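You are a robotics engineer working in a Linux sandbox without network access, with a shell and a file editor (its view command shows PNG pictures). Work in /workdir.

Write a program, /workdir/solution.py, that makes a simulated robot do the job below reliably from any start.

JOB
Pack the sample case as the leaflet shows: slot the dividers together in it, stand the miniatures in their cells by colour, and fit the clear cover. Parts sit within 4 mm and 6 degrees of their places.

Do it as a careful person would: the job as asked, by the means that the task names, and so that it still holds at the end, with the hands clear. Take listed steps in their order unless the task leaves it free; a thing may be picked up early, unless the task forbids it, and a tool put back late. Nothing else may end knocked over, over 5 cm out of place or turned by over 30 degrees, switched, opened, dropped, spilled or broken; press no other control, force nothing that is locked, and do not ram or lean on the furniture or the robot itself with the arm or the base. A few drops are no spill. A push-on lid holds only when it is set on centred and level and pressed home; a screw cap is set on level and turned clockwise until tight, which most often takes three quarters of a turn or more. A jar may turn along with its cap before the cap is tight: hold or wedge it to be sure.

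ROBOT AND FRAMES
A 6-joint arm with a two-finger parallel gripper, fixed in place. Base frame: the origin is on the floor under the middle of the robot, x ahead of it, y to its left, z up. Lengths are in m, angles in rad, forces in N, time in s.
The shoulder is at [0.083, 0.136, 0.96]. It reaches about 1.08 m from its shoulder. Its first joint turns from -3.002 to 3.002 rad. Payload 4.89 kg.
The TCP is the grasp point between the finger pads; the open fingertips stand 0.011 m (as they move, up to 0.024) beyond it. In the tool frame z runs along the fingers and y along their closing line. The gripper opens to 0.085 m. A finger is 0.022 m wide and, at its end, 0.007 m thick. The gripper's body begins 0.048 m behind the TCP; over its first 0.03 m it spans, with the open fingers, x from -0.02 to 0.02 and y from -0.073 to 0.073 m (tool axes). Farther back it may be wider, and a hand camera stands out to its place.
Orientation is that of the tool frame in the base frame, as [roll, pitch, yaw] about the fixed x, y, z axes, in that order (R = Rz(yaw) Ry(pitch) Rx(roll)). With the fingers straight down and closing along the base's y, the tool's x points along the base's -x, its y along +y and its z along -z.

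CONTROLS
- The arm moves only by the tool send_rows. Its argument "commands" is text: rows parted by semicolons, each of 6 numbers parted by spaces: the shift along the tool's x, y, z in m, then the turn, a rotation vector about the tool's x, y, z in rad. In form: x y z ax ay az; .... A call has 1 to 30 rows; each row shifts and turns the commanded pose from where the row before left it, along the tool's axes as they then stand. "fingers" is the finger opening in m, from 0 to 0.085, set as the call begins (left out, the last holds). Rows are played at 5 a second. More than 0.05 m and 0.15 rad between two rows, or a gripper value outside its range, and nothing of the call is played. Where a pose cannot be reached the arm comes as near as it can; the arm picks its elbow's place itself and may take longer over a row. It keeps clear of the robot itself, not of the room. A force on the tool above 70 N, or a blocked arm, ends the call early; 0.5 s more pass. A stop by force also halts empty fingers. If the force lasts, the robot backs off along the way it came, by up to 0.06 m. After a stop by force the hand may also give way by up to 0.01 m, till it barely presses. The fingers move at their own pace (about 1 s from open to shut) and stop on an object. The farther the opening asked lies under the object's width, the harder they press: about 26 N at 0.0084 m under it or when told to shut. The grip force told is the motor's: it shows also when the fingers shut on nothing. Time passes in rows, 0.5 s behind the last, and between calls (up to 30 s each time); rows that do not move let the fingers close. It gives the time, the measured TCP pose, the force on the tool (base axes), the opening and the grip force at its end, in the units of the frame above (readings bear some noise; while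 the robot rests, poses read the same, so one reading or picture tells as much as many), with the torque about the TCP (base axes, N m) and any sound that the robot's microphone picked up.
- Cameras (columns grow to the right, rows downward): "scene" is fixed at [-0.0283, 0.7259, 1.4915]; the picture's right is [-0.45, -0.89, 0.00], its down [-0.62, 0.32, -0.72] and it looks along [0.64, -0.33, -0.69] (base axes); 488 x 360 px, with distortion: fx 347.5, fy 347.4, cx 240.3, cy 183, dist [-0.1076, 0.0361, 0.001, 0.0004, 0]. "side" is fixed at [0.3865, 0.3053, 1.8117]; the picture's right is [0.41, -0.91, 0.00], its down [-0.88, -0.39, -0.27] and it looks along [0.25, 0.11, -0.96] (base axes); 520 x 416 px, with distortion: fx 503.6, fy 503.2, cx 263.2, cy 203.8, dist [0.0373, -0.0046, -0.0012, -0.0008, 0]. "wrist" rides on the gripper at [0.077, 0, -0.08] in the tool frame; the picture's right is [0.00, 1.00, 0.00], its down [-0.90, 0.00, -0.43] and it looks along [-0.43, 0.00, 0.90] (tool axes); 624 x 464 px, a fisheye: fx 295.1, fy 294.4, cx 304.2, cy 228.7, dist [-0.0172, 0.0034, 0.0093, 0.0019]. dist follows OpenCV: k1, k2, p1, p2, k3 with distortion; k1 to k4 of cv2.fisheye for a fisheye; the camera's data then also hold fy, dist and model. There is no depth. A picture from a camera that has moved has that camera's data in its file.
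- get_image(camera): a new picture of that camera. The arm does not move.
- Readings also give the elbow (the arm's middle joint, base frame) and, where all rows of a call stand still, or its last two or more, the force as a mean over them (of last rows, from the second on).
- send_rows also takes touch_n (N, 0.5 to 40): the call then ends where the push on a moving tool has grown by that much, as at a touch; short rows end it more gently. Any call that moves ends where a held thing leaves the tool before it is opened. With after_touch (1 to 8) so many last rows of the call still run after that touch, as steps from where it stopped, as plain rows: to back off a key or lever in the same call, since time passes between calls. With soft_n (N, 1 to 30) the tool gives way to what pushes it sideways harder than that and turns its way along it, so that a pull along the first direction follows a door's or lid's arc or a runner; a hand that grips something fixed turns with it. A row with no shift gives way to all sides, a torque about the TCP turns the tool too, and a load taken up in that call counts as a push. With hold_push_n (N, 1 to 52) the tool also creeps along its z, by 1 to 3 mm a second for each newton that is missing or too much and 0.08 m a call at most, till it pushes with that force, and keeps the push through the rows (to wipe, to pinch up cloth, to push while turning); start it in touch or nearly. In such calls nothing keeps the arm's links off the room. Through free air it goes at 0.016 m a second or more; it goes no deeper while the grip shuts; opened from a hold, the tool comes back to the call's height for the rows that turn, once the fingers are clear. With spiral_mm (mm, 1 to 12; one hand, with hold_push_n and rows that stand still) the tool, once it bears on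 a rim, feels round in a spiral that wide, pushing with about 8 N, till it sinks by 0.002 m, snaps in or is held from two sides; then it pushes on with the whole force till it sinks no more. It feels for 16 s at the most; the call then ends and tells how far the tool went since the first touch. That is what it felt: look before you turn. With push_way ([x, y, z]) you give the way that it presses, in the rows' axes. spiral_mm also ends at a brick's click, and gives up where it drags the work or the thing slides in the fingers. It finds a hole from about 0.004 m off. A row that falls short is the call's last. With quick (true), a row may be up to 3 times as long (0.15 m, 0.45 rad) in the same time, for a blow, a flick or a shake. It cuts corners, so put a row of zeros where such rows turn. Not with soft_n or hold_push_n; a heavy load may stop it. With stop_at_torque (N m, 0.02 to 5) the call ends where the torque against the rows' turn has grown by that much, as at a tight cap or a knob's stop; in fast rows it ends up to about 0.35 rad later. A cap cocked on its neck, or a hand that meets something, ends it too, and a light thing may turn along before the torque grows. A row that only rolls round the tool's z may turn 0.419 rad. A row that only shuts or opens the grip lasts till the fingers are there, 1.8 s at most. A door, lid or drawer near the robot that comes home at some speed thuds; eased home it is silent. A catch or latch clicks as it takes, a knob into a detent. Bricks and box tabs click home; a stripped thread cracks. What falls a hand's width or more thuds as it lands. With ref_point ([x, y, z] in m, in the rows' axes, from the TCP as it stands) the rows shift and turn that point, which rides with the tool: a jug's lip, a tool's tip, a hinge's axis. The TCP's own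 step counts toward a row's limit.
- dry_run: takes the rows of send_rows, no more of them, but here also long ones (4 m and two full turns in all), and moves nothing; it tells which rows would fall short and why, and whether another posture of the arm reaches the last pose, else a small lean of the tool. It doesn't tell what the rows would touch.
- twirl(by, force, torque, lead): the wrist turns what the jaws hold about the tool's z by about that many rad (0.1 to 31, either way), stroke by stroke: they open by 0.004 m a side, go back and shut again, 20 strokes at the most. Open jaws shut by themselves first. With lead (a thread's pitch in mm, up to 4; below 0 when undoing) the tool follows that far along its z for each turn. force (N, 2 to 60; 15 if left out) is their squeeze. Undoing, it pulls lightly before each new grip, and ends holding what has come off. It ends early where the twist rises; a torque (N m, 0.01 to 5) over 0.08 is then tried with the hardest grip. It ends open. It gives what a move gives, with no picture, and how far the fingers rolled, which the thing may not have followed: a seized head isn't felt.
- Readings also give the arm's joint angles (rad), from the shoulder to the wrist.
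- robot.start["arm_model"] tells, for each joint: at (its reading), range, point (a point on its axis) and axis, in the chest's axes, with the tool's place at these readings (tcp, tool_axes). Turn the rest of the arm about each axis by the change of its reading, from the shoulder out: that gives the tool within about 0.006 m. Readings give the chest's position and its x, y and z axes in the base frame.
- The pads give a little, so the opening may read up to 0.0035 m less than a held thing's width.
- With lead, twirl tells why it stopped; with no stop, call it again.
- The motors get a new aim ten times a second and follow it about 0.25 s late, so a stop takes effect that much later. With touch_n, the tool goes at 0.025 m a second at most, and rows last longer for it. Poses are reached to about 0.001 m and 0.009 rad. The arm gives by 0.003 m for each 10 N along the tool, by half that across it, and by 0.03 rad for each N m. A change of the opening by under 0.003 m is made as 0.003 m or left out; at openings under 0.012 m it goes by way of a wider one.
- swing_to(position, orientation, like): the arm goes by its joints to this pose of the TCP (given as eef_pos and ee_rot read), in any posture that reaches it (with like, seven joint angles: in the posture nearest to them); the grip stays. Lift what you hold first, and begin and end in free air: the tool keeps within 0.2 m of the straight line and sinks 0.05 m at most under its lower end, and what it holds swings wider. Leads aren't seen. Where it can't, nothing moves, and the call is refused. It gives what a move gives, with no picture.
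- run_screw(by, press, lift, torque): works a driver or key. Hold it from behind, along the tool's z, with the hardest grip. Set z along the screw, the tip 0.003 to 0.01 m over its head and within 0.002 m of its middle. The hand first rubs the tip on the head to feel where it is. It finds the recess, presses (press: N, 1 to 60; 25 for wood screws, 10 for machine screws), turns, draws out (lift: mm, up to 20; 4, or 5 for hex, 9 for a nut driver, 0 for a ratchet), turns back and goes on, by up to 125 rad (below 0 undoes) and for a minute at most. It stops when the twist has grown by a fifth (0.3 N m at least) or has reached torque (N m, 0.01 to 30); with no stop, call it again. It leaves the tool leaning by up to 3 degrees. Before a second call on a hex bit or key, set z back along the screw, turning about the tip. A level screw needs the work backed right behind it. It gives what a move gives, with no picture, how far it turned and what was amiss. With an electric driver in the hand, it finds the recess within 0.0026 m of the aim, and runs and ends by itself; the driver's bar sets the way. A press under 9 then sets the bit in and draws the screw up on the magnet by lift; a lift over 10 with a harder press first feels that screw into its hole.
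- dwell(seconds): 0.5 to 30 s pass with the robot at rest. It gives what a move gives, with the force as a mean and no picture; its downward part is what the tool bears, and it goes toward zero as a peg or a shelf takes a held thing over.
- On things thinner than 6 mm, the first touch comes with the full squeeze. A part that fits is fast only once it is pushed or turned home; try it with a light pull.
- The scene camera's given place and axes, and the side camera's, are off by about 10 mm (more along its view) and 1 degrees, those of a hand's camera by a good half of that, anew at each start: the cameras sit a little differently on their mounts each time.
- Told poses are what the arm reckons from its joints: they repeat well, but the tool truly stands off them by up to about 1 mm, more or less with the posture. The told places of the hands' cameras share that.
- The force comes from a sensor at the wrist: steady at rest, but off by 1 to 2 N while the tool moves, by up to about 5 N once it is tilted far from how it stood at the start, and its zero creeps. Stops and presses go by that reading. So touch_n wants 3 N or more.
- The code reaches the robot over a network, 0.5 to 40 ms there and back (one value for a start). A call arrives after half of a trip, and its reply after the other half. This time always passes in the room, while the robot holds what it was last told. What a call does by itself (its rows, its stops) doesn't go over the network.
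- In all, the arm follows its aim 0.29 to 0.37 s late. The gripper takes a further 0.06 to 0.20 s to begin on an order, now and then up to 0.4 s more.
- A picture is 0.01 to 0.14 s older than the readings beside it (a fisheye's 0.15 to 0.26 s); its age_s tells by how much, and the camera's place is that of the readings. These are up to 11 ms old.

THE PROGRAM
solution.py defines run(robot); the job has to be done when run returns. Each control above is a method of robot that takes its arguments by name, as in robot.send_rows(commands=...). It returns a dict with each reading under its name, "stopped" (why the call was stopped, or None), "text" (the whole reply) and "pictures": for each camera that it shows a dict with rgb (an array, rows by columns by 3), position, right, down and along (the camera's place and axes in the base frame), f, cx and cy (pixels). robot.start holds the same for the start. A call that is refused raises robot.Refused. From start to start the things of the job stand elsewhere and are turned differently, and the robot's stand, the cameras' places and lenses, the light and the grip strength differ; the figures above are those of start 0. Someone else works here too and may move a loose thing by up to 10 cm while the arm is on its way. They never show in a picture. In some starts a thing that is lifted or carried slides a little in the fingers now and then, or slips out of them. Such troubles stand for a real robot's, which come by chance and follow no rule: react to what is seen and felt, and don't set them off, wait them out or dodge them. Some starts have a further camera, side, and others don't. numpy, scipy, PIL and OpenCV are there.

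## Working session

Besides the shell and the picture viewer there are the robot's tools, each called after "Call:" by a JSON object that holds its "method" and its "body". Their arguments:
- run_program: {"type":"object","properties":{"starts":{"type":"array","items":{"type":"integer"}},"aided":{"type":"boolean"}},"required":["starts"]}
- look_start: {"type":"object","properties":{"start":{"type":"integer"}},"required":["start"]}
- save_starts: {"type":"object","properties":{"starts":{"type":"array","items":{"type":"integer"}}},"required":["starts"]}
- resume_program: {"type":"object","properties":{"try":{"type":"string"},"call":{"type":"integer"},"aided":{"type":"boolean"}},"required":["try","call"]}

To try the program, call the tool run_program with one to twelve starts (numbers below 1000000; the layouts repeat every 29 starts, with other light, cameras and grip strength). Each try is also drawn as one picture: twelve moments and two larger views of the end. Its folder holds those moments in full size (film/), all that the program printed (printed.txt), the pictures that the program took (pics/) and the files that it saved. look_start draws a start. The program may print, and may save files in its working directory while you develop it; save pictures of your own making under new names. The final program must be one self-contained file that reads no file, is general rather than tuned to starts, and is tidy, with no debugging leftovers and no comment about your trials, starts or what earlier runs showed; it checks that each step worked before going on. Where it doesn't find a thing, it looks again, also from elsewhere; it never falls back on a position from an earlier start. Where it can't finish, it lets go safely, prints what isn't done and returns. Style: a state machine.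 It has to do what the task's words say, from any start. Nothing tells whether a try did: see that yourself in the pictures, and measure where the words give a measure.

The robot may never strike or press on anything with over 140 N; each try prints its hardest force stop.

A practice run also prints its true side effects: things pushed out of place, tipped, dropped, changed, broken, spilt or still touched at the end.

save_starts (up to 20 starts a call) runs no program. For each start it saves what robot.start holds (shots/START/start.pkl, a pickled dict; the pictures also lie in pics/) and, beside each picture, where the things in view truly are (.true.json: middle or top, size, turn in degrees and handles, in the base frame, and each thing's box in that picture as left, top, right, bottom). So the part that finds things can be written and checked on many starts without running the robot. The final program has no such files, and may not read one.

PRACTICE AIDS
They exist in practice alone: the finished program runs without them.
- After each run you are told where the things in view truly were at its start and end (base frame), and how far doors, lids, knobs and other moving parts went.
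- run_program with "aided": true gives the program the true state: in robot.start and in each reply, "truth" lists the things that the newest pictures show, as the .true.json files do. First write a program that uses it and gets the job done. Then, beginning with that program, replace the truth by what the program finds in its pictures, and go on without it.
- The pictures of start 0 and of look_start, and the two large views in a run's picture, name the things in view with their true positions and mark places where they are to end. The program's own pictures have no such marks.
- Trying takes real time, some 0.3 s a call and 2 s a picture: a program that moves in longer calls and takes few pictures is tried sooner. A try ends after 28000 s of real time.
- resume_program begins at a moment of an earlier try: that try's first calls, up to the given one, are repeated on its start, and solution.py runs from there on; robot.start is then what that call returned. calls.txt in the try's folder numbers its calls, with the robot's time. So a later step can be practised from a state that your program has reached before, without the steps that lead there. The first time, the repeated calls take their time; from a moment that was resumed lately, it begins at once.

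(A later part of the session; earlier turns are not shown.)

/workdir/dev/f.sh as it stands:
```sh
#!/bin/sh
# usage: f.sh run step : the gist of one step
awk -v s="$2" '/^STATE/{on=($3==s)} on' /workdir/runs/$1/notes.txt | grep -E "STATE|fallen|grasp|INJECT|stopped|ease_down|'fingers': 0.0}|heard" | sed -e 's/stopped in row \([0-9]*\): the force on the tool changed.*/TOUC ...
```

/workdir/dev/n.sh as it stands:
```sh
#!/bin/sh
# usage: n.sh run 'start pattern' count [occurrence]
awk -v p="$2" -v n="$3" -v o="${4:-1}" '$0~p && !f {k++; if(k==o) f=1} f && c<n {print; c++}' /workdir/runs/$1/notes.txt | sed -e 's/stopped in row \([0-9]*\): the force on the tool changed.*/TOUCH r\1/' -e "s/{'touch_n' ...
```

```bash
cd /workdir/dev; ./f.sh 034_start85 1; ./n.sh 034_start85 'STATE drag 1' 9
```

```text
@choose @size_up_divider  fallen long 0.68 [983. 347. 754.] tilt 128
@size_up_divider  fallen long 0.68 [983. 347. 755.] tilt 129
@plan_rescue  grasp lack 0.0 thick 3 tilt 20 phi 180 slant -0.35 extra 45 at [ 0. -0. 16.]
@take  #28 t206 1 {'fingers': 0.0} [985.5 349.3 782.1] F [-0.18 0.71 0.48] w7.9 
@choose @size_up_divider  fallen long 0.86 [994. 357. 741.] tilt 92
@plan_rescue  grasp lack 4.4 thick 44 tilt 52 phi 94 slant -0.09 extra 0 at [92. 6. 21.]
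 grasp lack 4.4 thick 44 tilt 52 phi 94 slant -0.09 extra 0 at [92. 6. 21.]
@take  #47 t264 1 {'fingers': 0.0} [916. 434.1 763.3] F [-2.54 1.62 1.79] w0.0 
@choose @size_up_divider  fallen long 0.83 [994. 357. 741.] tilt 93
@plan_rescue  grasp lack 6.3 thick 44 tilt 42 phi 95 slant -0.06 extra 0 at [88. 5. 21.]
 grasp lack 6.3 thick 44 tilt 42 phi 95 slant -0.06 extra 0 at [88. 5. 21.]
@drag  grasp lack 4.3 thick 44 tilt 42 phi 95 slant -0.06 extra 0 at [88. 5. 21.]
 grasp lack 21.5 thick 44 tilt 43 phi 100 slant -0.19 extra 0 at [65. 3. 21.]
 grasp lack 119.7 thick 3 tilt 62 phi 0 slant 0.89 extra 45 at [-63. -0. 20.]
 grasp lack 119.7 thick 3 tilt 62 phi 0 slant 0.89 extra 45 at [-63. -0. 20.]
 grasp lack 81.4 thick 44 tilt 32 phi 102 slant -0.19 extra 0 at [84. 0. 22.]
 #63 t321 30 {'fingers': 0.0} [934.6 349.6 898.7] F [-1.3 0.7 -1. ] w0.0 
 #64 t324 10 {'fingers': 0.0} [983.2 361.9 801.5] F [-1.08 1.02 -1.85] w0.0 
 #65 t326 8 t6.0 [982.7 361.8 768.8] F [-1.3 1. -0.6] w0.0 TOUCH r8
 ease_down -> 6.8 mm
@size_up_divider  fallen long 0.85 [991. 360. 742.] tilt 92
@plan_rescue  grasp lack 3.7 thick 44 tilt 52 phi 94 slant -0.10 extra 0 at [-92. -6. 21.]
 grasp lack 3.7 thick 44 tilt 52 phi 94 slant -0.10 extra 0 at [-92. -6. 21.]
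@take  #84 t382 1 {'fingers': 0.0} [912.4 435.1 763.2] F [-2.18 1.5 2.53] w0.0 
@choose @size_up_divider  fallen long 0.84 [991. 360. 741.] tilt 91
@plan_rescue  grasp lack 5.1 thick 44 tilt 52 phi 94 slant -0.10 extra 0 at [-92. -6. 21.]
 grasp lack 5.1 thick 44 tilt 52 phi 94 slant -0.10 extra 0 at [-92. -6. 21.]
@drag  grasp lack 22.7 thick 44 tilt 44 phi 100 slant -0.22 extra 0 at [-65. -3. 21.]
 grasp lack 103.9 thick 3 tilt 61 phi 30 slant -0.83 extra 50 at [-0. -0. 20.]
 grasp lack 103.9 thick 3 tilt 61 phi 30 slant -0.83 extra 50 at [-0. -0. 20.]
 grasp lack 15.8 thick 44 tilt 32 phi 102 slant -0.22 extra 0 at [-84. -0. 22.]
 grasp lack 5.8 thick 44 tilt 31 phi 96 slant -0.10 extra 0 at [-85. -2. 22.]
 #100 t440 30 {'fingers': 0.0} [899.5 343.7 899.6] F [-0.7 0.9 -0.2] w0.0 
 #101 t444 13 {'fingers': 0.0} [980.1 364.4 801.4] F [-1.07 0.86 -1.31] w0.0 
 #102 t446 8 t6.0 [980.1 364.6 768.8] F [-0.5 1. -0.5] w0.0 TOUCH r8
 ease_down -> 7.2 mm
@size_up_divider  fallen long 0.85 [987. 364. 741.] tilt 91
@plan_rescue  grasp lack 4.2 thick 44 tilt 52 phi 94 slant -0.10 extra 0 at [-92. -6. 21.]
 grasp lack 4.2 thick 44 tilt 52 phi 94 slant -0.10 extra 0 at [-92. -6. 21.]
@take  #121 t503 1 {'fingers': 0.0} [909.3 439.9 763.3] F [-2.39 1.16 2.06] w0.0 
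@choose @size_up_divider  fallen long 0.83 [987. 364. 741.] tilt 91
@plan_rescue  grasp lack 5.2 thick 44 tilt 52 phi 94 slant -0.11 extra 0 at [92. 6. 21.]
 grasp lack 5.2 thick 44 tilt 52 phi 94 slant -0.11 extra 0 at [92. 6. 21.]
@drag  grasp lack 6.0 thick 44 tilt 31 phi 96 slant -0.11 extra 0 at [85. 2. 22.]
 grasp lack 22.9 thick 44 tilt 44 phi 100 slant -0.23 extra 0 at [44. 3. 21.]
 grasp lack 119.1 thick 44 tilt 33 phi 102 slant -0.23 extra 0 at [84. 0. 22.]
 grasp lack 147.4 thick 3 tilt 64 phi 30 slant 0.86 extra 45 at [-0. -0. 20.]
 grasp lack 12.1 thick 44 tilt 33 phi 102 slant -0.23 extra 0 at [84. 0. 22.]
 #137 t566 30 {'fingers': 0.0} [969. 367.1 896.7] F [-1.3 0.7 -0.5] w0.0 
 #138 t568 7 {'fingers': 0.0} [975.5 367.9 801.5] F [-0.67 0.62 -1.51] w0.0 
 #140 t572 8 t6.0 [976.4 368. 768.8] F [-1. 0.4 0.1] w0.0 TOUCH r5
 ease_down -> 7.1 mm
@size_up_divider  fallen long 0.89 [961. 392. 740.] tilt 91
@plan_rescue  grasp lack 6.4 thick 44 tilt 42 phi 95 slant -0.11 extra 0 at [88. 5. 21.]
 grasp lack 6.4 thick 44 tilt 42 phi 95 slant -0.11 extra 0 at [88. 5. 21.]
@drag  grasp lack 7.0 thick 44 tilt 52 phi 94 slant -0.11 extra 0 at [-13. 6. 21.]
 grasp lack 7.7 thick 44 tilt 52 phi 94 slant -0.11 extra 0 at [92. 6. 21.]
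 grasp lack 75.3 thick 44 tilt 33 phi 102 slant -0.23 extra 0 at [84. 0. 22.]
 grasp lack 122.7 thick 44 tilt 33 phi 102 slant -0.23 extra 0 at [84. 0. 22.]
 grasp lack 12.6 thick 44 tilt 33 phi 102 slant -0.23 extra 0 at [84. 0. 22.]
 #156 t627 19 {'fingers': 0.0} [955.4 389.9 803.6] F [-0.25 -0.4 -1.15] w0.0 
 #158 t631 7 t6.0 [955.2 389.8 768.6] F [-0.6 -0.5 0.1] w0.0 TOUCH r4
 ease_down -> 5.1 mm
@size_up_divider  fallen long 0.88 [943. 413. 741.] tilt 91
@plan_rescue  grasp lack 5.5 thick 44 tilt 30 phi 96 slant -0.10 extra 0 at [-85. -2. 22.]
 grasp lack 5.5 thick 44 tilt 30 phi 96 slant -0.10 extra 0 at [-85. -2. 22.]
@drag  grasp lack 4.8 thick 44 tilt 52 phi 94 slant -0.10 extra 0 at [-92. -6. 21.]
 grasp lack 71.0 thick 44 tilt 32 phi 102 slant -0.22 extra 0 at [-84. -0. 22.]
 grasp lack 103.9 thick 3 tilt 61 phi 30 slant 0.83 extra 50 at [ 0. 0. 20.]
 grasp lack 11.3 thick 44 tilt 32 phi 102 slant -0.22 extra 0 at [-84. -0. 22.]
 grasp lack 6.0 thick 44 tilt 52 phi 94 slant -0.10 extra 0 at [34. -6. 21.]
 #173 t681 14 {'fingers': 0.0} [936.2 413.3 803.6] F [ 0.07 0.3 -0.93] w0.0 
 #175 t685 6 t6.0 [936. 413. 768.8] F [0.2 0.3 0.3] w0.0 TOUCH r5
 ease_down -> 4.7 mm
@size_up_divider  fallen long 0.90 [920. 439. 741.] tilt 91
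@plan_rescue  grasp lack 5.8 thick 44 tilt 52 phi 94 slant -0.10 extra 0 at [-8. -6. 21.]
 grasp lack 5.8 thick 44 tilt 52 phi 94 slant -0.10 extra 0 at [-8. -6. 21.]
@drag  grasp lack 5.1 thick 44 tilt 42 phi 95 slant -0.10 extra 0 at [-88. -5. 21.]
 grasp lack 21.9 thick 44 tilt 33 phi 102 slant -0.22 extra 0 at [-84. -0. 22.]
 grasp lack 101.3 thick 3 tilt 61 phi 30 slant -0.83 extra 50 at [-0. -0. 20.]
 grasp lack 16.4 thick 44 tilt 20 phi 104 slant 0.22 extra 0 at [-83. 3. 23.]
 grasp lack 5.5 thick 44 tilt 52 phi 94 slant -0.10 extra 0 at [55. -6. 21.]
 #190 t733 10 {'fingers': 0.0} [914.4 439.1 803.7] F [ 0.32 0.33 -1.21] w0.0 
 #192 t737 6 t6.0 [914.1 438.6 768.5] F [0.2 0.1 0.8] w0.0 TOUCH r5
 ease_down -> 4.0 mm
@size_up_divider  fallen long 0.90 [894. 467. 741.] tilt 91
@plan_rescue  grasp lack 6.4 thick 44 tilt 52 phi 94 slant -0.11 extra 0 at [34. -6. 21.]
 grasp lack 6.4 thick 44 tilt 52 phi 94 slant -0.11 extra 0 at [34. -6. 21.]
@drag  grasp lack 6.3 thick 44 tilt 16 phi 97 slant 0.11 extra 0 at [-83. 1. 22.]
 grasp lack 11.7 thick 44 tilt 33 phi 102 slant -0.23 extra 0 at [-84. -0. 22.]
 grasp lack 90.6 thick 44 tilt 20 phi 104 slant 0.23 extra 0 at [-83. 3. 23.]
 grasp lack 18.0 thick 44 tilt 33 phi 102 slant -0.23 extra 0 at [-21. -0. 22.]
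 grasp lack 6.4 thick 44 tilt 52 phi 94 slant -0.11 extra 0 at [75. -6. 21.]
 #207 t789 16 {'fingers': 0.0} [887.3 466.6 803.8] F [-0.4 0.24 -1. ] w0.0 
 #209 t792 6 t6.0 [887.6 466.5 768.6] F [-0.6 0.4 0.2] w0.0 TOUCH r5
 ease_down -> 4.6 mm
@size_up_divider  fallen long 0.91 [870. 494. 741.] tilt 91
@plan_rescue  grasp lack 6.0 thick 44 tilt 52 phi 94 slant -0.11 extra 0 at [55. -6. 21.]
 grasp lack 6.0 thick 44 tilt 52 phi 94 slant -0.11 extra 0 at [55. -6. 21.]
@drag  grasp lack 5.6 thick 44 tilt 16 phi 97 slant 0.11 extra 0 at [-83. 1. 22.]
 grasp lack 15.3 thick 44 tilt 20 phi 104 slant 0.23 extra 0 at [-83. 3. 23.]
 grasp lack 83.6 thick 44 tilt 20 phi 104 slant 0.23 extra 0 at [-83. 3. 23.]
 grasp lack 18.3 thick 44 tilt 20 phi 104 slant 0.23 extra 0 at [ 1. 3. 23.]
 #224 t841 13 {'fingers': 0.0} [864.3 494. 804.4] F [-0.25 0.52 -0.78] w0.0 
 #226 t845 6 t6.0 [864.5 494.1 768.7] F [-0.4 0.6 0.1] w0.0 TOUCH r5
 ease_down -> 4.2 mm
@size_up_divider  fallen long 0.89 [895. 471. 741.] tilt 91
@plan_rescue  grasp lack 6.5 thick 44 tilt 42 phi 95 slant -0.11 extra 0 at [-38. 5. 21.]
 grasp lack 6.5 thick 44 tilt 42 phi 95 slant -0.11 extra 0 at [-38. 5. 21.]
@drag  grasp lack 6.3 thick 44 tilt 42 phi 95 slant -0.11 extra 0 at [-79. 5. 21.]
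 grasp lack 6.0 thick 44 tilt 16 phi 97 slant -0.11 extra 0 at [83. -1. 22.]
 grasp lack 21.9 thick 44 tilt 33 phi 102 slant -0.23 extra 0 at [84. 0. 22.]
 grasp lack 113.4 thick 44 tilt 20 phi 104 slant -0.23 extra 0 at [83. -3. 23.]
 grasp lack 18.9 thick 44 tilt 13 phi 104 slant -0.23 extra 0 at [83. -6. 23.]
 #241 t894 10 {'fingers': 0.0} [888.2 471. 804.7] F [-0.49 0.74 -0.99] w0.0 
 #242 t896 8 t6.0 [888.5 471.3 768.6] F [-0.4 1. 1. ] w0.0 TOUCH r8
 ease_down -> 4.2 mm
@size_up_divider  fallen long 0.91 [888. 479. 741.] tilt 91
@plan_rescue  grasp lack 6.3 thick 44 tilt 42 phi 95 slant -0.10 extra 0 at [-38. 5. 21.]
 grasp lack 6.3 thick 44 tilt 42 phi 95 slant -0.10 extra 0 at [-38. 5. 21.]
@drag  grasp lack 6.1 thick 44 tilt 42 phi 95 slant -0.10 extra 0 at [-79. 5. 21.]
 grasp lack 6.0 thick 44 tilt 16 phi 97 slant -0.10 extra 0 at [83. -1. 22.]
 grasp lack 28.9 thick 44 tilt 20 phi 104 slant -0.22 extra 0 at [83. -3. 23.]
 grasp lack 104.5 thick 3 tilt 61 phi 30 slant -0.83 extra 50 at [ 0. 0. 20.]
 grasp lack 18.5 thick 44 tilt 20 phi 104 slant -0.22 extra 0 at [62. -3. 23.]
 #257 t946 16 {'fingers': 0.0} [881.9 478.9 803.9] F [ 0.3 0.85 -1.11] w0.0 
 #259 t950 6 t6.0 [881.8 478.9 768.7] F [-0.5 0.9 1. ] w0.0 TOUCH r5
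 ease_down -> 4.5 mm
@size_up_divider  fallen long 0.90 [864. 506. 742.] tilt 91
@plan_rescue  grasp lack 6.2 thick 44 tilt 42 phi 95 slant -0.10 extra 0 at [59. -5. 21.]
 grasp lack 6.2 thick 44 tilt 42 phi 95 slant -0.10 extra 0 at [59. -5. 21.]
@drag  grasp lack 6.2 thick 44 tilt 42 phi 95 slant -0.10 extra 0 at [-4. -5. 21.]
 grasp lack 18.2 thick 44 tilt 20 phi 104 slant 0.22 extra 0 at [-83. 3. 23.]
 grasp lack 101.9 thick 3 tilt 61 phi 15 slant -0.87 extra 45 at [-63. -0. 20.]
 grasp lack 18.6 thick 44 tilt 20 phi 104 slant 0.22 extra 0 at [-20. 3. 23.]
 grasp lack 6.9 thick 44 tilt 30 phi 96 slant -0.10 extra 0 at [82. -2. 22.]
 #274 t999 13 {'fingers': 0.0} [857.8 506.3 804.9] F [-0.05 0.86 -0.78] w0.0 
 #276 t1003 6 t6.0 [857.4 506.3 768.6] F [-0.8 0.8 1. ] w0.0 TOUCH r5
 ease_down -> 3.9 mm
@size_up_divider STATE drag 1 long
 grasp lack 4.3 thick 44 tilt 42 phi 95 slant -0.06 extra 0 at [88. 5. 21.]
 grasp lack 21.5 thick 44 tilt 43 phi 100 slant -0.19 extra 0 at [65. 3. 21.]
 grasp lack 119.7 thick 3 tilt 62 phi 0 slant 0.89 extra 45 at [-63. -0. 20.]
 grasp lack 119.7 thick 3 tilt 62 phi 0 slant 0.89 extra 45 at [-63. -0. 20.]
 grasp lack 81.4 thick 44 tilt 32 phi 102 slant -0.19 extra 0 at [84. 0. 22.]
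 #63 t321 30 {'fingers': 0.0} [934.6 349.6 898.7] F [-1.3 0.7 -1. ] w0.0 
 #64 t324 10 {'fingers': 0.0} [983.2 361.9 801.5] F [-1.08 1.02 -1.85] w0.0 
 #65 t326 8 t6.0 [982.7 361.8 768.8] F [-1.3 1. -0.6] w0.0 TOUCH r8
```

```bash
cd /workdir/dev; ls; wc -l p*.py; cat mk.sh; cat devtail.py | head -80
```

```text
build.sh
cal0.npy
data.py
devtail.py
e.py
ed.py
f.sh
fit0.py
geo.py
inj.sh
mk.sh
mont.py
mounts.pkl
n.sh
ov.py
p1_arm.py
p2_eye.py
p3_find.py
p3b_fallen.py
p4_old.py
p4_plan.py
p5_job.py
p5_old.py
res.py
sh.py
slides.py
stop.sh
t1.py
t10.py
t11.py
t12.py
t13.py
t14.py
t15.py
t16.py
t17.py
t18.py
t19.py
t2.py
t20.py
t21.py
t22.py
t23.py
t24.py
t25.py
t26.py
t27.py
t28.py
t29.py
t3.py
t30.py
t31.py
t32.py
t33.py
t34.py
t35.py
t36.py
t37.py
t38.py
t39.py
t4.py
t40.py
t41.py
t42.py
t43.py
t44.py
t45.py
t46.py
t47.py
t48.py
t49.py
t5.py
t50.py
t51.py
t52.py
t53.py
t54.py
t55.py
t56.py
t57.py
t58.py
t59.py
t6.py
t60.py
t61.py
t62.py
t63.py
t64.py
t65.py
t66.py
t67.py
t68.py
t7.py
t8.py
t9.py
tab.py
v1.py
v2.py
x_data.py
x_div.py
xlib.py
   209 p1_arm.py
   377 p2_eye.py
   208 p3_find.py
   191 p3b_fallen.py
   129 p4_old.py
   215 p4_plan.py
   740 p5_job.py
   446 p5_old.py
  2515 total
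#!/bin/sh
cd /workdir/dev; if [ "$1" = final ]; then cat p1_arm.py p2_eye.py p3_find.py p3b_fallen.py p4_plan.py p5_job.py > ../solution.py; else cat p1_arm.py p2_eye.py p3_find.py p3b_fallen.py p4_plan.py p5_job.py devtail.py > ../solution.py; fi; cd /workdir/tmp; python3 -c "exec(open('../solution.py').read())" && wc -l ../solution.py


# ======== development only
import pickle, time, traceback
INJECT=[]; SALT=0
STOP=3
ROWS=14
GATHER=False
ONLY=False
_first=[]
np.set_printoptions(suppress=True,linewidth=200,precision=2)
_notes=open('notes.txt','a')
def note(*a): print(*a,file=_notes,flush=True)
class Recorder:
    def __init__(s, robot):
        s._r = robot; s.start = robot.start; s.Refused = robot.Refused; s.log = [('start', {}, robot.start)]; s.n = 0; s.state=''; s.pics=0
    def __getattr__(s, name):
        f = getattr(s._r, name)
        def call(**kw):
            if name=='get_image': s.pics+=1; s.tag('%d'%s.pics); note('  PIC',s.pics)
            r = f(**kw); s.n += 1; s.log.append((name, kw, r))
            if 'eef_pos' in r:
                snd=[l for l in r['text'].split('\n') if any(w in l.lower() for w in ('sound','heard','click','thud'))]
                note('  #%d'%s.n,'t%.0f'%r['clock'],kw.get('commands','').count(';')+1,{k:v for k,v in kw.items() if k!='commands'} or '',np.round(np.array(r['eef_pos'])*1e3,1),'F',np.array(r.get('mean force',r['ft_force'])),'w%.1f'%(r['gripper_width']*1e3),(r['stopped'] or '')[:70],*snd)
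            return r
        return call
    def tag(s, name, **kw): s.log.append(('tag', dict(kw, name=name), None))
    def dump(s): pickle.dump(s.log, open('log.pkl', 'wb'))
_fit=fit
def fit(views,pose,looks,*a,**k):
    r=_fit(views,pose,looks,*a,**k); name=[n for n,l in LOOKS.items() if l is looks]; d=pose.to(r.pose)*1e3
    if name!=['red']: note('    fit',name and name[0],'%.2f'%r.support,r.spots,np.round(d,1),'sp',np.round(r.spread[:2]*1e3,2))
    return r
def _wrap(name):
    f=getattr(Packer,name)
    def g(s,*a,**k):
        r=f(s,*a,**k); note('    %s ->'%name,'%.1f mm'%(r*1e3) if isinstance(r,float) else r); return r
    setattr(Packer,name,g)
for _n in ('ease_down','cover_has_moved'): _wrap(_n)
_fm=find_miniatures
def find_miniatures(views,centre,radius):
    r=_fm(views,centre,radius); note('    minis',[(p.kind[0],tuple(np.round((p.pose.p-centre)[:2]*1e3,1).tolist())) for p in sorted(r,key=lambda p:p.apart(centre))[:3]],len(r)); return r
_seq=[]
def _state(name):
    f=getattr(Packer,name)
    def g(s):
        note('STATE',name,s.step,s.part and s.part.kind); _seq.append((name,s.step))
        P=lambda p:p and (p.p,p.R)
        s.robot.log.append(('state',dict(name=name,step=s.step,hold=P(s.hold),mount=P(s.mount),case=s.case and P(s.case.pose),seat=P(s.seat),table=s.table,kind=s.part and s.part.kind,done=set(s.done),loose=[(p.kind,P(p.pose),p.astray) for p in s.loose],part=s.part and P(s.part.pose),rack=s.rack and P(s.rack.pose)),None))
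        if GATHER and name=='take_stock' and s.step is not None:
            T=[o for k,kw,r in s.robot.log[-30:] if k=='get_image' for o in r['truth'] if 'divider' in o['name']]
            known=[p for p in s.things() if p.kind in DIVIDERS]
            o=max(T,key=lambda o:min([np.linalg.norm(p.middle-o['centre']) for p in known])); print({k:v for k,v in o.items() if k not in('box','size')})
            s.robot.log.append(('state',dict([kw for k,kw,r in s.robot.log if k=='state'][-1],name='gather',lost=o),None))
            s.look_around(np.array(o['centre']),0); raise GiveUp('GATHER')
        if name=='approach' and (s.step>=STOP or (ONLY and not _drops and _first and _first[0] in s.done)): raise GiveUp('STOP')
        if name=='carry' and s.step in _drops and (s.squared==_drops[s.step][1]): 
            _now.append(_drops.pop(s.step)[0])
            if s.step==17 and _more: _drops[17]=(_more.pop(),False)
        return f(s)
    setattr(Packer,name,g)
_drops={}; _now=[]; _more=[]
_play=Arm.play
def _injected(s,poses,**o):
    if not _now: return _play(s,poses,**o)
    k=max(1,min(len(poses)-3,int(_now.pop()*min(len(poses),ROWS)))); note('  INJECT drop at row',k,'of',len(poses))
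    _play(s,poses[:k]) and _play(s,poses[k:k+3],fingers=0.05); _play(s,[s.aim],fingers=0.0); return False
Arm.play=_injected
_ff=find_fallen_miniature
def find_fallen_miniature(views,cap,roofs,*a):
    p,sc=_ff(views,cap,roofs,*a); (len(a[0])==1 and sc<0.25) or note('    fallen',p.kind,'%.2f'%sc,'cap',np.round(cap*1e3),'mid',np.round(p.pose([0,0,.049])*1e3),'tilt %.0f'%np.degrees(np.arccos(p.pose.R[2,2]))); return p,sc
_fc=find_fallen_cover
def find_fallen_cover(*a):
    p=_fc(*a); note('    fallen cover',p and (np.round(p.pose.p*1e3),'tilt %.0f'%np.degrees(np.arccos(p.pose.R[2,2])),p.astray)); return p
_fd=find_fallen_divider
def find_fallen_divider(views,part,*a):
    kind=part.kind; p,sc=_fd(views,part,*a); T=[o for o in (_R[0].log[-1][2] or {}).get('truth',[]) if kind in o['name']]
    o=min(T,key=lambda o:np.linalg.norm(p.middle-o['centre']),default=None)
    note('    fallen',kind,'%.2f'%sc,np.round(p.middle*1e3),'tilt %.0f'%np.degrees(np.arccos(p.pose.R[2,2])),*(('err',np.round((p.middle-o['centre'])*1e3,1),'true tilt',o.get('tilt',0)) if o else ())); return p,sc
_R=[]
```

```bash
cd /workdir/dev; cat p4_plan.py
```

```text
# ---------------------------------------------------------------- choosing grasps

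MOST_TILT = 61 * DEG


@functools.lru_cache(maxsize=None)
def hand_points(opening):
    """Points that fill the hand, in its own axes."""
    def filled(*spans):
        corners = box(*spans)
        ticks = [np.linspace(low, high, 2 + int((high - low) / (7 * MM)))
                 for low, high in zip(corners.min(axis=0), corners.max(axis=0))]
        return np.stack(np.meshgrid(*ticks), axis=-1).reshape(-1, 3)

    half, tip = opening / 2 / MM, fingertip(opening) / MM
    finger = np.vstack([filled(22, (half, half + 8), (tip - 38, tip)), filled(27, (half, 47), (-48, -36)),
                        filled(27, (half, half + 16), (tip - 46, tip - 38)),
                        filled(27, (half, half + 31), (-48, tip - 45))])
    body = [filled(40, 146, (-80, -48)), filled(80, 80, (-190, -75)), filled((-68, -30), 50, (-120, -75)),
            filled((55, 102), 40, (-115, -70)), filled(120, 120, (-200, -190))]
    return np.vstack([finger, finger * [1, -1, 1]] + body)


class Roofs:
    """How high the known things stand over each place of the table."""
    PITCH, SIZE = 2 * MM, 1.3

    def __init__(self, parts, table):
        self.table, self.heights = table, np.full((round(2 * self.SIZE / self.PITCH),) * 2, table, np.float32)
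        for solid in sorted((solid for part in parts for solid in part.solids()), key=lambda s: s[:, 2].max()):
            cv2.fillConvexPoly(self.heights, cv2.convexHull(self.cells(solid)), float(solid[:, 2].max()))
        self.heights = cv2.dilate(self.heights, np.ones((3, 3), np.uint8))

    def cells(self, points):
        return np.clip(np.round((points[..., :2] + self.SIZE) / self.PITCH), 0, len(self.heights) - 1).astype(np.int32)

    def over(self, points):
        """How high each point is over the things under it."""
        cells = self.cells(points)
        return points[..., 2] - self.heights[cells[..., 1], cells[..., 0]]

    def room(self, points):
        """How far each point is from the nearest thing."""
        bare = (self.heights < self.table + MM).astype(np.uint8)
        cells = self.cells(points)
        return cv2.distanceTransform(bare, cv2.DIST_L2, 3)[cells[..., 1], cells[..., 0]] * self.PITCH


@dataclass
class Grasp:
    """Where the hand goes, the part's pose in the hand, its thickness there, and any extra opening on the way in."""
    hand: Pose
    hold: Pose
    thickness: float
    extra: float

    @staticmethod
    def of(pose, grip, thickness, extra=0.0):
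        return Grasp(pose @ grip, grip.inverse(), thickness * MM, extra)

    @property
    def opening(self):
        return self.thickness + (13 if self.thickness < 20 * MM else 17 if self.thickness < 40 * MM else 9) * MM


def backed_off(hand, by):
    """The hand drawn up as steeply as it can go without the fingers moving across their closing line."""
    return hand.shifted(by * unit(UP - hand.R[2, 1] * hand.R[:, 1]))


def pinch(point, facing, lean, depth):
    """The hand with its axis through a point and its closed fingertips `depth` beyond it."""
    axes = hand_axes(facing, lean)
    return Pose(point + (depth - fingertip(0.01)) * axes[:, 2], axes)


def cap_pinch(lean):
    """The hand on a miniature's cap, as far down as its shoulder allows."""
    slope = abs(lean) * DEG
    height = 91 + 4 * math.sin(slope)
    depth = min(9.5, (height - 81.5 - 11 * math.sin(slope)) / math.cos(slope))
    return pinch(height * MM * UP, 0.0, lean * DEG, depth * MM)


def fallen_miniature_grasps(part):
    """Grasps all around a miniature that lies or leans, by its cap or by its body."""
    grips = [(0.5, cap_pinch(sign * lean), 18) for lean in (0, 20, 35, 50, 70, 90) for sign in (-1, 1)]
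    for height, lean, sign, depth in itertools.product(
            range(60, 10, -8), (35, 50, 65, 90, 115, 130, 150, 180), (-1, 1), (8, 3)):
        if 95 - height <= lean <= 205 - 2 * height:
            grips.append((abs(height - 50) / 60 + (8 - depth) / 8,
                          pinch(height * MM * UP, 0.0, sign * lean * DEG, depth * MM), 30 + height // 11))
    for roll in range(0, 360, 15):
        rolled = part.pose @ Pose.level((0, 0, 0), bearing(part.pose.R[2]) + roll * DEG)
        for cost, grip, thickness in grips if abs(rolled.R[2, 1]) < 0.3 else ():
            grasp = Grasp.of(rolled, grip, thickness)
            yield cost + 8 * abs(rolled.R[2, 1]) + grasp.hand.R[2, 2] + grip.R[2, 2], grasp


def fallen_divider_grasps(part):
    """Grasps by the faces, which may scoop the upper edge up as they shut, and grasps from edge to edge."""
    upper_face, last = math.copysign(1, part.pose.R[2, 1]), DIVIDERS[part.kind] / 2 / MM - 6
    edge_up = UPSIDE_DOWN if part.pose.R[2, 2] < -0.2 else Pose()
    for flip, lean, offset in itertools.product((0, math.pi), (0, 15, -15, -30, -42, -52), np.linspace(-last, last, 9)):
        cost = abs(lean) / 10 + abs(offset) / 30
        for scoop, depth in itertools.product((0, 11, 22, 31, 35), (24, 16, 9, 6)):
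            raised = (part.pose @ edge_up @ Pose(R=turn([-upper_face * scoop * DEG, 0, 0]))
                      @ Pose(-scoop**2 / 85 * MM * UP) @ edge_up)
            grip = edge_up @ pinch(np.array([offset, 0, 44 - depth]) * MM, flip, lean * DEG, 0.0)
            yield cost + scoop / 10 + 24 / depth, Grasp.of(raised, grip, 3, 2 * DIVIDER_HEIGHT * math.sin(scoop * DEG))
        for sway, depth in itertools.product((0, 7, -7, 14, -14), (8, 6.5, 5.2, 4)):
            flat = Pose(np.array([offset, 0, 22]) * MM, turn([(sway - 90 * upper_face) * DEG, 0, 0]))
            corner = 11 * math.tan(abs(lean) * DEG)
            grip = flat @ pinch(np.zeros(3), flip, lean * DEG, (depth + abs(sway) / 3 - corner * 4 / depth) * MM)
            yield cost + abs(sway) / 6 + (20 - depth), Grasp.of(part.pose, grip, 44)


def grasps(part):
    """Ways to take a part, each with what speaks against it."""
    outward = bearing(part.pose.p - SHOULDER)
    if part.kind == "cover":
        for flip, lean in itertools.product((0, math.pi), (0, -15, -30)):
            grip = pinch(88 * MM * UP, flip, lean * DEG, (13 + lean / 6) * MM)
            yield abs(lean) + abs(wrap(part.pose.yaw + flip - outward)), Grasp.of(part.pose, grip, 16)
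    elif part.astray:
        yield from fallen_divider_grasps(part) if part.kind in DIVIDERS else fallen_miniature_grasps(part)
    elif part.kind in DIVIDERS:
        offsets = (0, 22, -22, 60, -60) if part.kind == "long" else (0, 44, -44)
        for flip, lean, offset, depth, sway in itertools.product(
                (0, math.pi), (0, 10, -10, -20, -28, -35, -42), offsets, (33, 24, 13), (0, 3, -3, 5.5, -5.5)):
            swayed = part.pose @ Pose(R=turn([sway * DEG, 0, 0]))
            grip = pinch(np.array([offset, 0, 44 - depth / 2]) * MM, flip, lean * DEG, depth / 2 * MM)
            yield (abs(lean) / 10 + abs(offset) / 20 + (33 - depth) / 7 + abs(sway) / 2
                   + 0.1 * abs(wrap(part.pose.yaw + flip - outward)), Grasp.of(swayed, grip, 3))
    else:
        for swing, lean in itertools.product(range(-165, 180, 15), (0, 10, 20, -20, -28, -35, -42, -48, -54)):
            yield (abs(lean) / 5 + abs(swing) / 90,
                   Grasp.of(Pose.level(part.pose.p, outward + swing * DEG), cap_pinch(lean), 18))


def turned_alike(kind, pose):
    """All the poses in which a part of this kind looks the same."""
    return [pose @ Pose.level((0, 0, 0), yaw * DEG) for yaw in range(0, 360, 15 if kind in COLOURS else 180)]


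def shortfall(hand, opening, roofs, lift):
    """By how much a hand pose lacks reach or room; 0 if it is fine."""
    lack = max(0.0, math.cos(MOST_TILT) + hand.R[2, 2])
    if lack:
        return 0.1 + lack
    poses = hand, backed_off(hand, lift)
    for pose in poses:
        stretch, _, roll = posture(pose)
        lack += 3 * max(0.0, stretch - STRETCH, 0.25 - stretch) + 0.2 * max(0.0, abs(roll) - ROLL_LIMIT)
    if lack > 0.02:
        return 0.05 + lack
    points = np.vstack([pose(hand_points(opening)) for pose in poses] + [wrist_points(hand)])
    return lack + max(0.0, MM - roofs.over(points).min())


def best_seat(kind, place, hold, opening, roofs):
    """Of the poses that fill a place, the handiest for a part held this way, and its shortfall."""
    grip, best = hold.inverse(), None

    def handiness(seat):
        stretch, _, roll = posture(seat @ grip)
        return stretch + 0.03 * abs(roll) + abs((seat @ grip).R[2, 1])

    for seat in sorted(turned_alike(kind, place), key=handiness):
        lack = shortfall(seat @ grip, opening, roofs, 0.06)
        if best is None or lack < best[1]:
            best = seat, lack
        if lack == 0:
            break
    return best


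def best_grasp(part, places, roofs, misses=0):
    """The plainest grasp that has reach and room at the part and at one of the places, and its shortfall.

    The more grasps have missed before, the more the choice is varied.
    """
    chance = np.random.default_rng(misses)
    options = [grasp for _, grasp in sorted(grasps(part), key=lambda option: option[0] + misses * chance.random())]
    lacks, best = {}, None
    for place, (index, grasp) in itertools.product(places, enumerate(options)):
        if index not in lacks:
            openings = {grasp.opening + share * grasp.extra for share in (0.4, 0.7, 1)} | {grasp.thickness + 4 * MM}
            lacks[index] = max(shortfall(grasp.hand, opening, roofs, 0.04) for opening in openings)
        if best is None or lacks[index] < best[1]:
            lack = lacks[index] + best_seat(part.kind, place, grasp.hold, grasp.opening, roofs)[1]
            if best is None or lack < best[1]:
                best = grasp, lack
        if best[1] == 0:
            break
    return best


def best_drag(part, places, roofs, goal):
    """Where shut fingers press on a divider, and how they then move, to make it easier to take; and the shortfall."""
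    def bother(shift):
        face = part.pose(probes(np.linspace(0, DIVIDERS[part.kind] / 2 / MM, 5), (8, 36)))
        if min(roofs.over(face + share * shift).min() for share in (0.5, 1)) < min(roofs.over(face).min(), 0) - 2 * MM:
            return math.inf
        moved = Part(part.kind, part.pose.shifted(shift), True)
        return best_grasp(moved, places, roofs)[1] + 0.02 * span(moved.middle - goal)

    shift = min((0.055 * heading(part.pose.yaw + k * math.pi / 4) for k in range(8)), key=bother)
    hands = [pinch(part.middle + along * MM * part.pose.R[:, 0], facing * DEG, lean * DEG, 0.0) for along, lean, facing
             in itertools.product((0, 25, -25, 50, -50), (0, 15, -15, -30, -45), range(0, 360, 20))]
    lacks = [max(shortfall(hand.shifted(0.014 * UP + share * shift), 0.0, roofs, 0.04) for share in (0, 0.5, 1))
             for hand in hands]
    return hands[np.argmin(lacks)], shift, min(lacks)
```

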